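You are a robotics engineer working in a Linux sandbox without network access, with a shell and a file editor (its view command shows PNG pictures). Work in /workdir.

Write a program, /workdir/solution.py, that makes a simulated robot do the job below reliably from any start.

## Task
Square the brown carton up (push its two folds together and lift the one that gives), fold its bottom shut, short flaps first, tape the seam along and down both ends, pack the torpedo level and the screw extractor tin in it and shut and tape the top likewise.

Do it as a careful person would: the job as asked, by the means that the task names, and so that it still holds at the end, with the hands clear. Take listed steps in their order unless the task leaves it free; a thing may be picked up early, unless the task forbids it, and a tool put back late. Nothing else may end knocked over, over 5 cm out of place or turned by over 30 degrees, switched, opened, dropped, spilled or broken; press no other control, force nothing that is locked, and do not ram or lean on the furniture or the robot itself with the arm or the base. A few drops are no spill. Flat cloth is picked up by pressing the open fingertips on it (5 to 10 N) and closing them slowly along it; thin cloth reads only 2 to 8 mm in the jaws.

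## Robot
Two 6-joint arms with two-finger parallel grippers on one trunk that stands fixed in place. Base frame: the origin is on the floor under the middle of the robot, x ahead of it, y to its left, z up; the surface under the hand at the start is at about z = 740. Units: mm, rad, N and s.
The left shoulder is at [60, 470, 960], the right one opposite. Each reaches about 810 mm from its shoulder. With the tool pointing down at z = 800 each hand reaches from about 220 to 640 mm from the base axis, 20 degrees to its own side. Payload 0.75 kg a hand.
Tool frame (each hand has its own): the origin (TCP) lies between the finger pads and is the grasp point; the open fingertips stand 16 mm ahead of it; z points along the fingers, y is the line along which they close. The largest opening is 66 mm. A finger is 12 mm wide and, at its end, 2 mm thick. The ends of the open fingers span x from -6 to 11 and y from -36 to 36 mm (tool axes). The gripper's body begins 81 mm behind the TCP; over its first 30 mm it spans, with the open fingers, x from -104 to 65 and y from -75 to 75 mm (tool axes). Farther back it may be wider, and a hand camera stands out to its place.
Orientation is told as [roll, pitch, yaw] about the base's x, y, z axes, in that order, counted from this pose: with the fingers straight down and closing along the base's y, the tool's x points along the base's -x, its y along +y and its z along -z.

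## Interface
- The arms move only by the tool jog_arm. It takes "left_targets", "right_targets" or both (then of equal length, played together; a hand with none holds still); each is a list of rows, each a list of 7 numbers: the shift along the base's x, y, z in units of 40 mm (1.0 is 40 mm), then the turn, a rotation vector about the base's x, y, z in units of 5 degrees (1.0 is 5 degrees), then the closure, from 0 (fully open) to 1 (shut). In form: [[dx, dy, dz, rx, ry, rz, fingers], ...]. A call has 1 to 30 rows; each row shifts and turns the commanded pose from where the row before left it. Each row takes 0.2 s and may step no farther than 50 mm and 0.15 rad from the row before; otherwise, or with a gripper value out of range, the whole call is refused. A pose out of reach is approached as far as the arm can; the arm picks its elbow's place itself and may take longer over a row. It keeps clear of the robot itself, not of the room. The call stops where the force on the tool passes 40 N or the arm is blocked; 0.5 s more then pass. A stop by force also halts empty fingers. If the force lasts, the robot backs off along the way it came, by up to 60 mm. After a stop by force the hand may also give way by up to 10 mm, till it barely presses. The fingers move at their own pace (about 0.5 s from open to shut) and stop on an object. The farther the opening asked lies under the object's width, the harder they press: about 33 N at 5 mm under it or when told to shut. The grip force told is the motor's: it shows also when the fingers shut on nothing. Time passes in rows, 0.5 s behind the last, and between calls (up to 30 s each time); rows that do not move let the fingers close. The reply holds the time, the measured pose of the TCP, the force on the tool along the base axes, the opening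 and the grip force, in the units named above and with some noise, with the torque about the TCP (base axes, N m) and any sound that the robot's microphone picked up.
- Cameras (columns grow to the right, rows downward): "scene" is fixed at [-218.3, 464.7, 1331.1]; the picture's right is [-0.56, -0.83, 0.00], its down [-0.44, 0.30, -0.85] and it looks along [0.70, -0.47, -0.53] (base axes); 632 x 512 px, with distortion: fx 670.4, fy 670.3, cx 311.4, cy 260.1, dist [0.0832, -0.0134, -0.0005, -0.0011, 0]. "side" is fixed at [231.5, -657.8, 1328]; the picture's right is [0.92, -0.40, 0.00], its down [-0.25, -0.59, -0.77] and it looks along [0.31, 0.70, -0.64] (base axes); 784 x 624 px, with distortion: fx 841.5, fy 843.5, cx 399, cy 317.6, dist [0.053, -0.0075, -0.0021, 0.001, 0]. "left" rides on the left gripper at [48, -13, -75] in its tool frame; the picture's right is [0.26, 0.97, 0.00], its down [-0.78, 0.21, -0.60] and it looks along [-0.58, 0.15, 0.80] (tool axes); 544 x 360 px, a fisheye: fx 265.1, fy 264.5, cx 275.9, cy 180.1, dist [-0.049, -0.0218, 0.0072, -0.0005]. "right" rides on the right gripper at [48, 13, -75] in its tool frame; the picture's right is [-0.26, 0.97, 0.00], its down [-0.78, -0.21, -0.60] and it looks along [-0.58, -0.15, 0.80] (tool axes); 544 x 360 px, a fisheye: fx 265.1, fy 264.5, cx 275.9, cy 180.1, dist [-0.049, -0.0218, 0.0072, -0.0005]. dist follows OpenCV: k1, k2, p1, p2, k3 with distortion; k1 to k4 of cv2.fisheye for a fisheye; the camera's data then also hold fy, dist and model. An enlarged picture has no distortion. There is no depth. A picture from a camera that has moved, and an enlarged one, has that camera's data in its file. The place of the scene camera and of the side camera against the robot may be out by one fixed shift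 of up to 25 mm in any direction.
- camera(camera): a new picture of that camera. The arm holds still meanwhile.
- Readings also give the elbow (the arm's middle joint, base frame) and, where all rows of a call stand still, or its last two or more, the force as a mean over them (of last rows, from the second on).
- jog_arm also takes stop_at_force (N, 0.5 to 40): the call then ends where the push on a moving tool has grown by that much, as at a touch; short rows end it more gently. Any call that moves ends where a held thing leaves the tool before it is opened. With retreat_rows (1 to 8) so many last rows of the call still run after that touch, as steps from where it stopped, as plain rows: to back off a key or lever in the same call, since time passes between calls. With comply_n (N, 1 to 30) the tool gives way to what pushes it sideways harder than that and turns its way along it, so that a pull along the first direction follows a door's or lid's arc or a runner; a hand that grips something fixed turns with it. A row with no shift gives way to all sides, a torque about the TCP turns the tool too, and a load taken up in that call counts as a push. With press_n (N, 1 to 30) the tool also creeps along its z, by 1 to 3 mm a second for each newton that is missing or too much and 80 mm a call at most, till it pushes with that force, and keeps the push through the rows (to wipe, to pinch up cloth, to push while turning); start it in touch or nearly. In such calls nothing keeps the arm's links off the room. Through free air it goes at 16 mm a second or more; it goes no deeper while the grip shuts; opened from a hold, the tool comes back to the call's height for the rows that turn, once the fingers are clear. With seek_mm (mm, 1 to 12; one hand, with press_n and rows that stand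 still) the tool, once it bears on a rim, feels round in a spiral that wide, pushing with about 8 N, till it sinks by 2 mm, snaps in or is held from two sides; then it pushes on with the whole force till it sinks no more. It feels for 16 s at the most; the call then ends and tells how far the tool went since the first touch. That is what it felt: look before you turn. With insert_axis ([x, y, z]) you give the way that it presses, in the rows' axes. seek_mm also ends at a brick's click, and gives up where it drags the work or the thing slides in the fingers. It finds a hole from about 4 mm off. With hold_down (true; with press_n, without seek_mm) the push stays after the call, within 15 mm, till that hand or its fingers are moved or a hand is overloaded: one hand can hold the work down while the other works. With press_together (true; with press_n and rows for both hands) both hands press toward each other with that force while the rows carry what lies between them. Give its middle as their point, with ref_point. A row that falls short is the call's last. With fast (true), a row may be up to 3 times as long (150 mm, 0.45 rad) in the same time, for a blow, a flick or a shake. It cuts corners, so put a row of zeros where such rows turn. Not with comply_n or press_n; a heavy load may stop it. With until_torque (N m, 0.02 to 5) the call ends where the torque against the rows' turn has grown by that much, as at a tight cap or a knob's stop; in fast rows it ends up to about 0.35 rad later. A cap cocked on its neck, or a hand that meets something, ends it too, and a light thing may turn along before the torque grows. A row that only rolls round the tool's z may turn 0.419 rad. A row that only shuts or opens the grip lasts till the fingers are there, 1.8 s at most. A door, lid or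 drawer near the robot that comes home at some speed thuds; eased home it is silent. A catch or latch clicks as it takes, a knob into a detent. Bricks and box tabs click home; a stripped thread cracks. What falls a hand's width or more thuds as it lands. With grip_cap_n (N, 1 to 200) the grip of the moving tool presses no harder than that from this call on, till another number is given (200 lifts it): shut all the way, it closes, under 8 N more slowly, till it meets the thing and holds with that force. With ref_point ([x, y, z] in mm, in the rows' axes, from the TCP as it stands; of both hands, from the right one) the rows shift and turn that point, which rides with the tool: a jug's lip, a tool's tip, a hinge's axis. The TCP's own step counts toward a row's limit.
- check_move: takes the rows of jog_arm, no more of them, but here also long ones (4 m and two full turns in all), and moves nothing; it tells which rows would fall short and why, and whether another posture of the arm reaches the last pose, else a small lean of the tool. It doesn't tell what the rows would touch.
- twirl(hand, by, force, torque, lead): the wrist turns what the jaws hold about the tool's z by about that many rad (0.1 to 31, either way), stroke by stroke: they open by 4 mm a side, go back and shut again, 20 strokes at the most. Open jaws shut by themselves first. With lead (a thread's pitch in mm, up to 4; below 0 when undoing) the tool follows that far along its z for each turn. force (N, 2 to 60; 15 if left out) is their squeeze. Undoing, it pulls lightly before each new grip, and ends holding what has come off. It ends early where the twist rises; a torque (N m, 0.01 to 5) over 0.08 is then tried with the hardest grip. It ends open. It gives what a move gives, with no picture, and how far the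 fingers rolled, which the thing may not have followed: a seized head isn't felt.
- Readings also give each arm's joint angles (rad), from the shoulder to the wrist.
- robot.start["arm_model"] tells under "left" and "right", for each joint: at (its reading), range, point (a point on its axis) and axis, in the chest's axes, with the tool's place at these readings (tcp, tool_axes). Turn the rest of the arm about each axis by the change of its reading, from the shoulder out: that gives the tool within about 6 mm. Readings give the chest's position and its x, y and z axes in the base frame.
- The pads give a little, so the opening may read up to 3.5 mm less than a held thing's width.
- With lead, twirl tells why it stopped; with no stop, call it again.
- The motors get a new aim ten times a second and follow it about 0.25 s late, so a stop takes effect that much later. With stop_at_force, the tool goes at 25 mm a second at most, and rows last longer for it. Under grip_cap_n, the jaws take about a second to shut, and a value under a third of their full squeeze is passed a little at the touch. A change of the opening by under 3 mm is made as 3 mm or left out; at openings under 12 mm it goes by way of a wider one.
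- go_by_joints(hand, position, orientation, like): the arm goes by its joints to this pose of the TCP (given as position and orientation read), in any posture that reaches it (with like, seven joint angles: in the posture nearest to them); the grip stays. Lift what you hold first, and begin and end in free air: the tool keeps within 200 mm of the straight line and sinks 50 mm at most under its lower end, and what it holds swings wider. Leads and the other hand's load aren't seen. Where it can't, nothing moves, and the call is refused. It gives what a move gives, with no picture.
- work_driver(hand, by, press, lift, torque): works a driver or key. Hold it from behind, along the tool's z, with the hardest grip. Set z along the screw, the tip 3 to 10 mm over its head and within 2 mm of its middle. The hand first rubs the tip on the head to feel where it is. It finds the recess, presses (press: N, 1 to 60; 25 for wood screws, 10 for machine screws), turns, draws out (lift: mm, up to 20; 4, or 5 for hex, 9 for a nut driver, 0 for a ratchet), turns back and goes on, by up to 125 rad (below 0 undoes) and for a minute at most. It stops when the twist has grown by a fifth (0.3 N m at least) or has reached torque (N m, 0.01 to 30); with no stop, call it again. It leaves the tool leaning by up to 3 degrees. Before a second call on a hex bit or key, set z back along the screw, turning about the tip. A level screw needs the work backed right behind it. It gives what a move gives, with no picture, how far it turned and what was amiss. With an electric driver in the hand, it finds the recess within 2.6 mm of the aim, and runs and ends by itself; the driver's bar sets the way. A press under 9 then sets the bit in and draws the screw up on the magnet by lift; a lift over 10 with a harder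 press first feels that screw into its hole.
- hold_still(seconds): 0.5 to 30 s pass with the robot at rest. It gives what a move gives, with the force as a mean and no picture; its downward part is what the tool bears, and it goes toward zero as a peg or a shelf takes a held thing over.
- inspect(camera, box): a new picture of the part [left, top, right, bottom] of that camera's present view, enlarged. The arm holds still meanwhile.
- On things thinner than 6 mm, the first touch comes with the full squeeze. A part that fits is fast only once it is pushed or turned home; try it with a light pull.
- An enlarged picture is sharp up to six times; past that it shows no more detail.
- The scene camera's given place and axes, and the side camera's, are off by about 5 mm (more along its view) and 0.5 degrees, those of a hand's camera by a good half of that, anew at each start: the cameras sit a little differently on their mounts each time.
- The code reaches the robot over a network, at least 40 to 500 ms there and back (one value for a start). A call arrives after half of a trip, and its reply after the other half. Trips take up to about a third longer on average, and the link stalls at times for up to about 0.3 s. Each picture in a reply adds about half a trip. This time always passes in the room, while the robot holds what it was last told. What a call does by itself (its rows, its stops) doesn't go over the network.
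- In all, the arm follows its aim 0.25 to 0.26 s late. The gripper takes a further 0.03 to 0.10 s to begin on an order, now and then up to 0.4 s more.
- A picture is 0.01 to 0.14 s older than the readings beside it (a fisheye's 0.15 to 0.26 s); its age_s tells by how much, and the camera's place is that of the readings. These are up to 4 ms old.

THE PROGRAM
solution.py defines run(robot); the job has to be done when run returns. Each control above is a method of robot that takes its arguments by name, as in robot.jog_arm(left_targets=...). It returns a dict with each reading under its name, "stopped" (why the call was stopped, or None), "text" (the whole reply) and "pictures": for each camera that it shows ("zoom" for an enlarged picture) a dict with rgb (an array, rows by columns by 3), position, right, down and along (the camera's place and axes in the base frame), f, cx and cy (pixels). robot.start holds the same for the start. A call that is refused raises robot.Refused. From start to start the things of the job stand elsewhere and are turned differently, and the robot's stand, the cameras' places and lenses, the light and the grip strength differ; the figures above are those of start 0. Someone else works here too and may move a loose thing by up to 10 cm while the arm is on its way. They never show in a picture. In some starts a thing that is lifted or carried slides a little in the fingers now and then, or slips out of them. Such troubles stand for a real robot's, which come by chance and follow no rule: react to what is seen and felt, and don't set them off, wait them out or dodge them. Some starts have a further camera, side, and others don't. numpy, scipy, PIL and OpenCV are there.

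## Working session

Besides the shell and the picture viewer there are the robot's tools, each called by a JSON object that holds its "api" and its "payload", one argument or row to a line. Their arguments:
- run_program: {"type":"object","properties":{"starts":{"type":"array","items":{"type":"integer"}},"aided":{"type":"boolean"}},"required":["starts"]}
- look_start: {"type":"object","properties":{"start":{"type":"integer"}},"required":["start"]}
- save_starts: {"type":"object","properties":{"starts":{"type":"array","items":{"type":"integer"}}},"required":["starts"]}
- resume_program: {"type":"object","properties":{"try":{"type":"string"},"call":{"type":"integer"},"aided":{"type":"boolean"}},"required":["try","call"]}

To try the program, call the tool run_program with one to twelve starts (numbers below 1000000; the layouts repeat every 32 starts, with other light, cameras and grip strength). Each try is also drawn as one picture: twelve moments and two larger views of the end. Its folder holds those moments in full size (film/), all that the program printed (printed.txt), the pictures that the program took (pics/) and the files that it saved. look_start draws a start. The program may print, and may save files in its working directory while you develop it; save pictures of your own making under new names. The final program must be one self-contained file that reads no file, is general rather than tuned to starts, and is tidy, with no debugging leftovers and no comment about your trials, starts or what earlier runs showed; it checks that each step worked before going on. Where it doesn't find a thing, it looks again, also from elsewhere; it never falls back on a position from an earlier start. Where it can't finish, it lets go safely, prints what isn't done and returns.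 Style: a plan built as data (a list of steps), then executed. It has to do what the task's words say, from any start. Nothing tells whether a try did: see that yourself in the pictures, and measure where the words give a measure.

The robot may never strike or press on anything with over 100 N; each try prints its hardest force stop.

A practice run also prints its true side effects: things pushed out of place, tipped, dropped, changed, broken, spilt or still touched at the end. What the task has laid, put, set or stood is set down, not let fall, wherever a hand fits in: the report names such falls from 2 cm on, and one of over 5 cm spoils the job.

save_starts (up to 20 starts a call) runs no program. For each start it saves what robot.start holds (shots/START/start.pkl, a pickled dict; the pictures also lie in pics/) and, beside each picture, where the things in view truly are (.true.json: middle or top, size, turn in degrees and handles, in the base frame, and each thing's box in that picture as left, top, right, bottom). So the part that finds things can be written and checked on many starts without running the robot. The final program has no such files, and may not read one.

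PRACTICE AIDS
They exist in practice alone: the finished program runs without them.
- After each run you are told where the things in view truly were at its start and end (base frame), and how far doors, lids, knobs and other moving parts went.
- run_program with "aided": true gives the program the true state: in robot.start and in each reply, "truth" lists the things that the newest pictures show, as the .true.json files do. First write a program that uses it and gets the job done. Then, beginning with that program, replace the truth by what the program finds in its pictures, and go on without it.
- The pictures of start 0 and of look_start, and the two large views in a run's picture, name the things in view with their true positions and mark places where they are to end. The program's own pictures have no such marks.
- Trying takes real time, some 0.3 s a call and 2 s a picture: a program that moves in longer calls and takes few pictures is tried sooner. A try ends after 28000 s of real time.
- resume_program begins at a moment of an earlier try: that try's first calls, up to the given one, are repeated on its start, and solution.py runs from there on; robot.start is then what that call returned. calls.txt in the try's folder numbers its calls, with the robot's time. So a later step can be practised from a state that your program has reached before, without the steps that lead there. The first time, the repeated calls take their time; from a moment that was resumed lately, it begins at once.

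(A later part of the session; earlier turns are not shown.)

View /tmp/m.png

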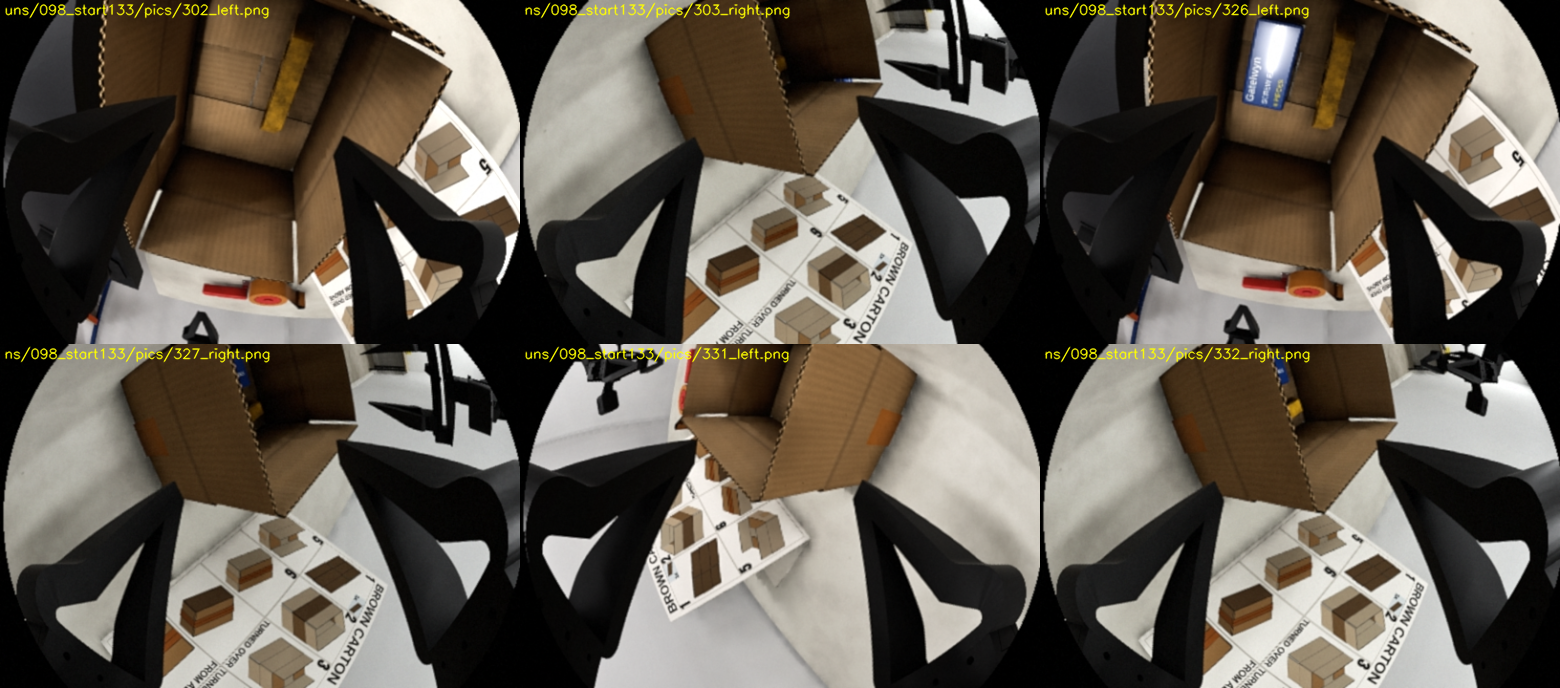

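```bash
cd /workdir; for s in 126 127 128 132 134; do echo == $s; cat runs/098_start$s/printed.txt; grep -n -i -E "left the|slip|leaves|thud|lost" runs/098_start$s/calls.txt | cut -c1-260 | head -5; done; head -3 runs/098_start127/calls.txt | cut -c1-300; echo; grep -n -i -E "open\(|pickle|np\.load|imread|imwrite|truth|start [0-9]|trial|debug|TODO|earlier run|sleep" solution.py; grep -n "^import\|^from" solution.py; tail -90 solution.py
```

```text
== 126
Trouble in the step 'pack the level': stopped in row 7 (left hand): the held thing left the tool; the commanded pose is now the measured one
The carton is packed and taped shut.
== 127
Trouble in the step 'lay the tape gun down after the bottom': stopped in row 6 (right hand): the held thing left the tool; the commanded pose is now the measured one
The carton is packed and taped shut.
== 128
Trouble in the step 'take the tape gun for the bottom': stopped in row 6 (right hand): the held thing left the tool; the commanded pose is now the measured one
The carton is packed and taped shut.
== 132
Trouble in the step 'lay the tape gun down after the top': stopped in row 13 (right hand): the held thing left the tool; the commanded pose is now the measured one
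The carton is packed and taped shut.
== 134
Trouble in the step 'lay the tape gun down after the bottom': stopped in row 8 (right hand): the held thing left the tool; the commanded pose is now the measured one
The carton is packed and taped shut.
1 4.8 s jog_arm
2 4.9 s camera
3 5.3 s camera

1263:def stands_open(job):
5:from collections import Counter, namedtuple
6:from contextlib import suppress
7:from copy import copy
8:from itertools import product
10:import cv2
11:import numpy as np
12:from scipy.ndimage import map_coordinates
13:from scipy.spatial.transform import Rotation
    seam = np.any([tape_shows(view, job.rim(), [(y, 6) for y in range(-110, 111, 20)]) for view in views], axis=0)
    ends = [tape_shows(view, job.rim(), [(SIDE[view.hand] * 123.7, z) for z in (-7, -24, -42)]) for view in views]
    return seam.all() and np.all(ends)


# ---------------------------------------------------------------- the plan


def let_go(job):
    """Set down what the hands hold and bring them clear, whatever stops them on the way."""
    job.point, job.sure = {hand: np.zeros(3) for hand in HANDS}, False
    for hand in HANDS:
        if job.load[hand] and not job.holds(hand):
            name = job.load[hand].thing.name
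            pose, form = job.things[name]
            job.things[name] = Sighting(at(*(place(job.pose(hand)) - place(job.load[hand].taken_at))[:2]) @ pose, form)
            job.load[hand] = None
    with suppress(Trouble):
        job.move({hand: at(z=15) @ job.pose(hand) @ at(z=-30) for hand in HANDS}, step=10,
                 grip={hand: 0 for hand in HANDS if not job.load[hand]})
    for hand in HANDS:
        with suppress(Trouble):
            job.rise(hand, max(1020, job.aim[hand][2, 3] + 110 * job.holds(hand)))
    for hand in HANDS:
        with suppress(Trouble):
            put_back(job, hand)
        with suppress(Trouble):
            job.travel(hand, HOME[hand])


def hands_clear(job):
    return not any(job.load.values()) and all(job.pose(hand)[2, 3] > 1000 for hand in HANDS)


# do(job, *arguments) acts and worked(job, *arguments) checks; after a failure the job goes on `back` steps earlier.
Step = namedtuple("Step", "what do worked arguments back", defaults=((), 0))


def shut_and_tape(end, height):
    return [
        Step(f"fold the {end}'s short flaps", short_flaps, short_flaps_down),
        Step(f"turn the carton to tape its {end}", swivel, stands_at, (TAPING[height],)),
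        Step(f"fold the {end}'s long flaps", long_flaps, long_flaps_down),
        Step(f"take the tape gun for the {end}", fetch_gun, holds_gun, back=2),
        Step(f"tape the {end}", tape, tape_cut, back=3),
        Step(f"lay the tape gun down after the {end}", lay_gun_down, gun_lies, (GUN_STAND,)),
        Step(f"look the {end}'s tape over", look_down_ends, taped, back=5),
    ]


PLAN = [
    Step("find the things", survey, all_found),
    Step("slide the tape gun to its stand", shift_gun, gun_lies, (GUN_STAND,)),
    Step("put the tin and the level aside", park, parked),
    Step("slide the flat carton into reach", slide_flat, lies_ready),
    Step("square the carton up", square, is_square, back=1),
    Step("stand the carton bottom up", stand, stands),
    *shut_and_tape("bottom", ON_FLAPS),
    Step("turn the carton back", swivel, stands_at, (PACKING,)),
    Step("turn the carton over", turn_over, stands_open),
    Step("pack the level", pack, packed, (LEVEL, 1)),
    Step("pack the tin", pack, packed, (TIN, -1)),
    *shut_and_tape("top", ON_BOTTOM),
    Step("put the tape gun back in its place", shift_gun, gun_lies, (None,)),
    Step("bring the hands clear", let_go, hands_clear),
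]
TRIES = 6  # for each step


def execute(job, index=0):
    failures = Counter()
    while index < len(PLAN):
        step = PLAN[index]
        try:
            step.do(job, *step.arguments)
            require(step.worked(job, *step.arguments), "the check shows that it has not worked")
            index += 1
        except Trouble as trouble:
            print(f"Trouble in the step '{step.what}': {trouble}")
            let_go(job)
            failures[index] += 1
            if failures[index] == TRIES:
                print("Not done:", "; ".join(step.what for step in PLAN[index:]))
                return
            index -= step.back
    print("The carton is packed and taped shut.")


def run(robot):
    execute(Job(robot))
```

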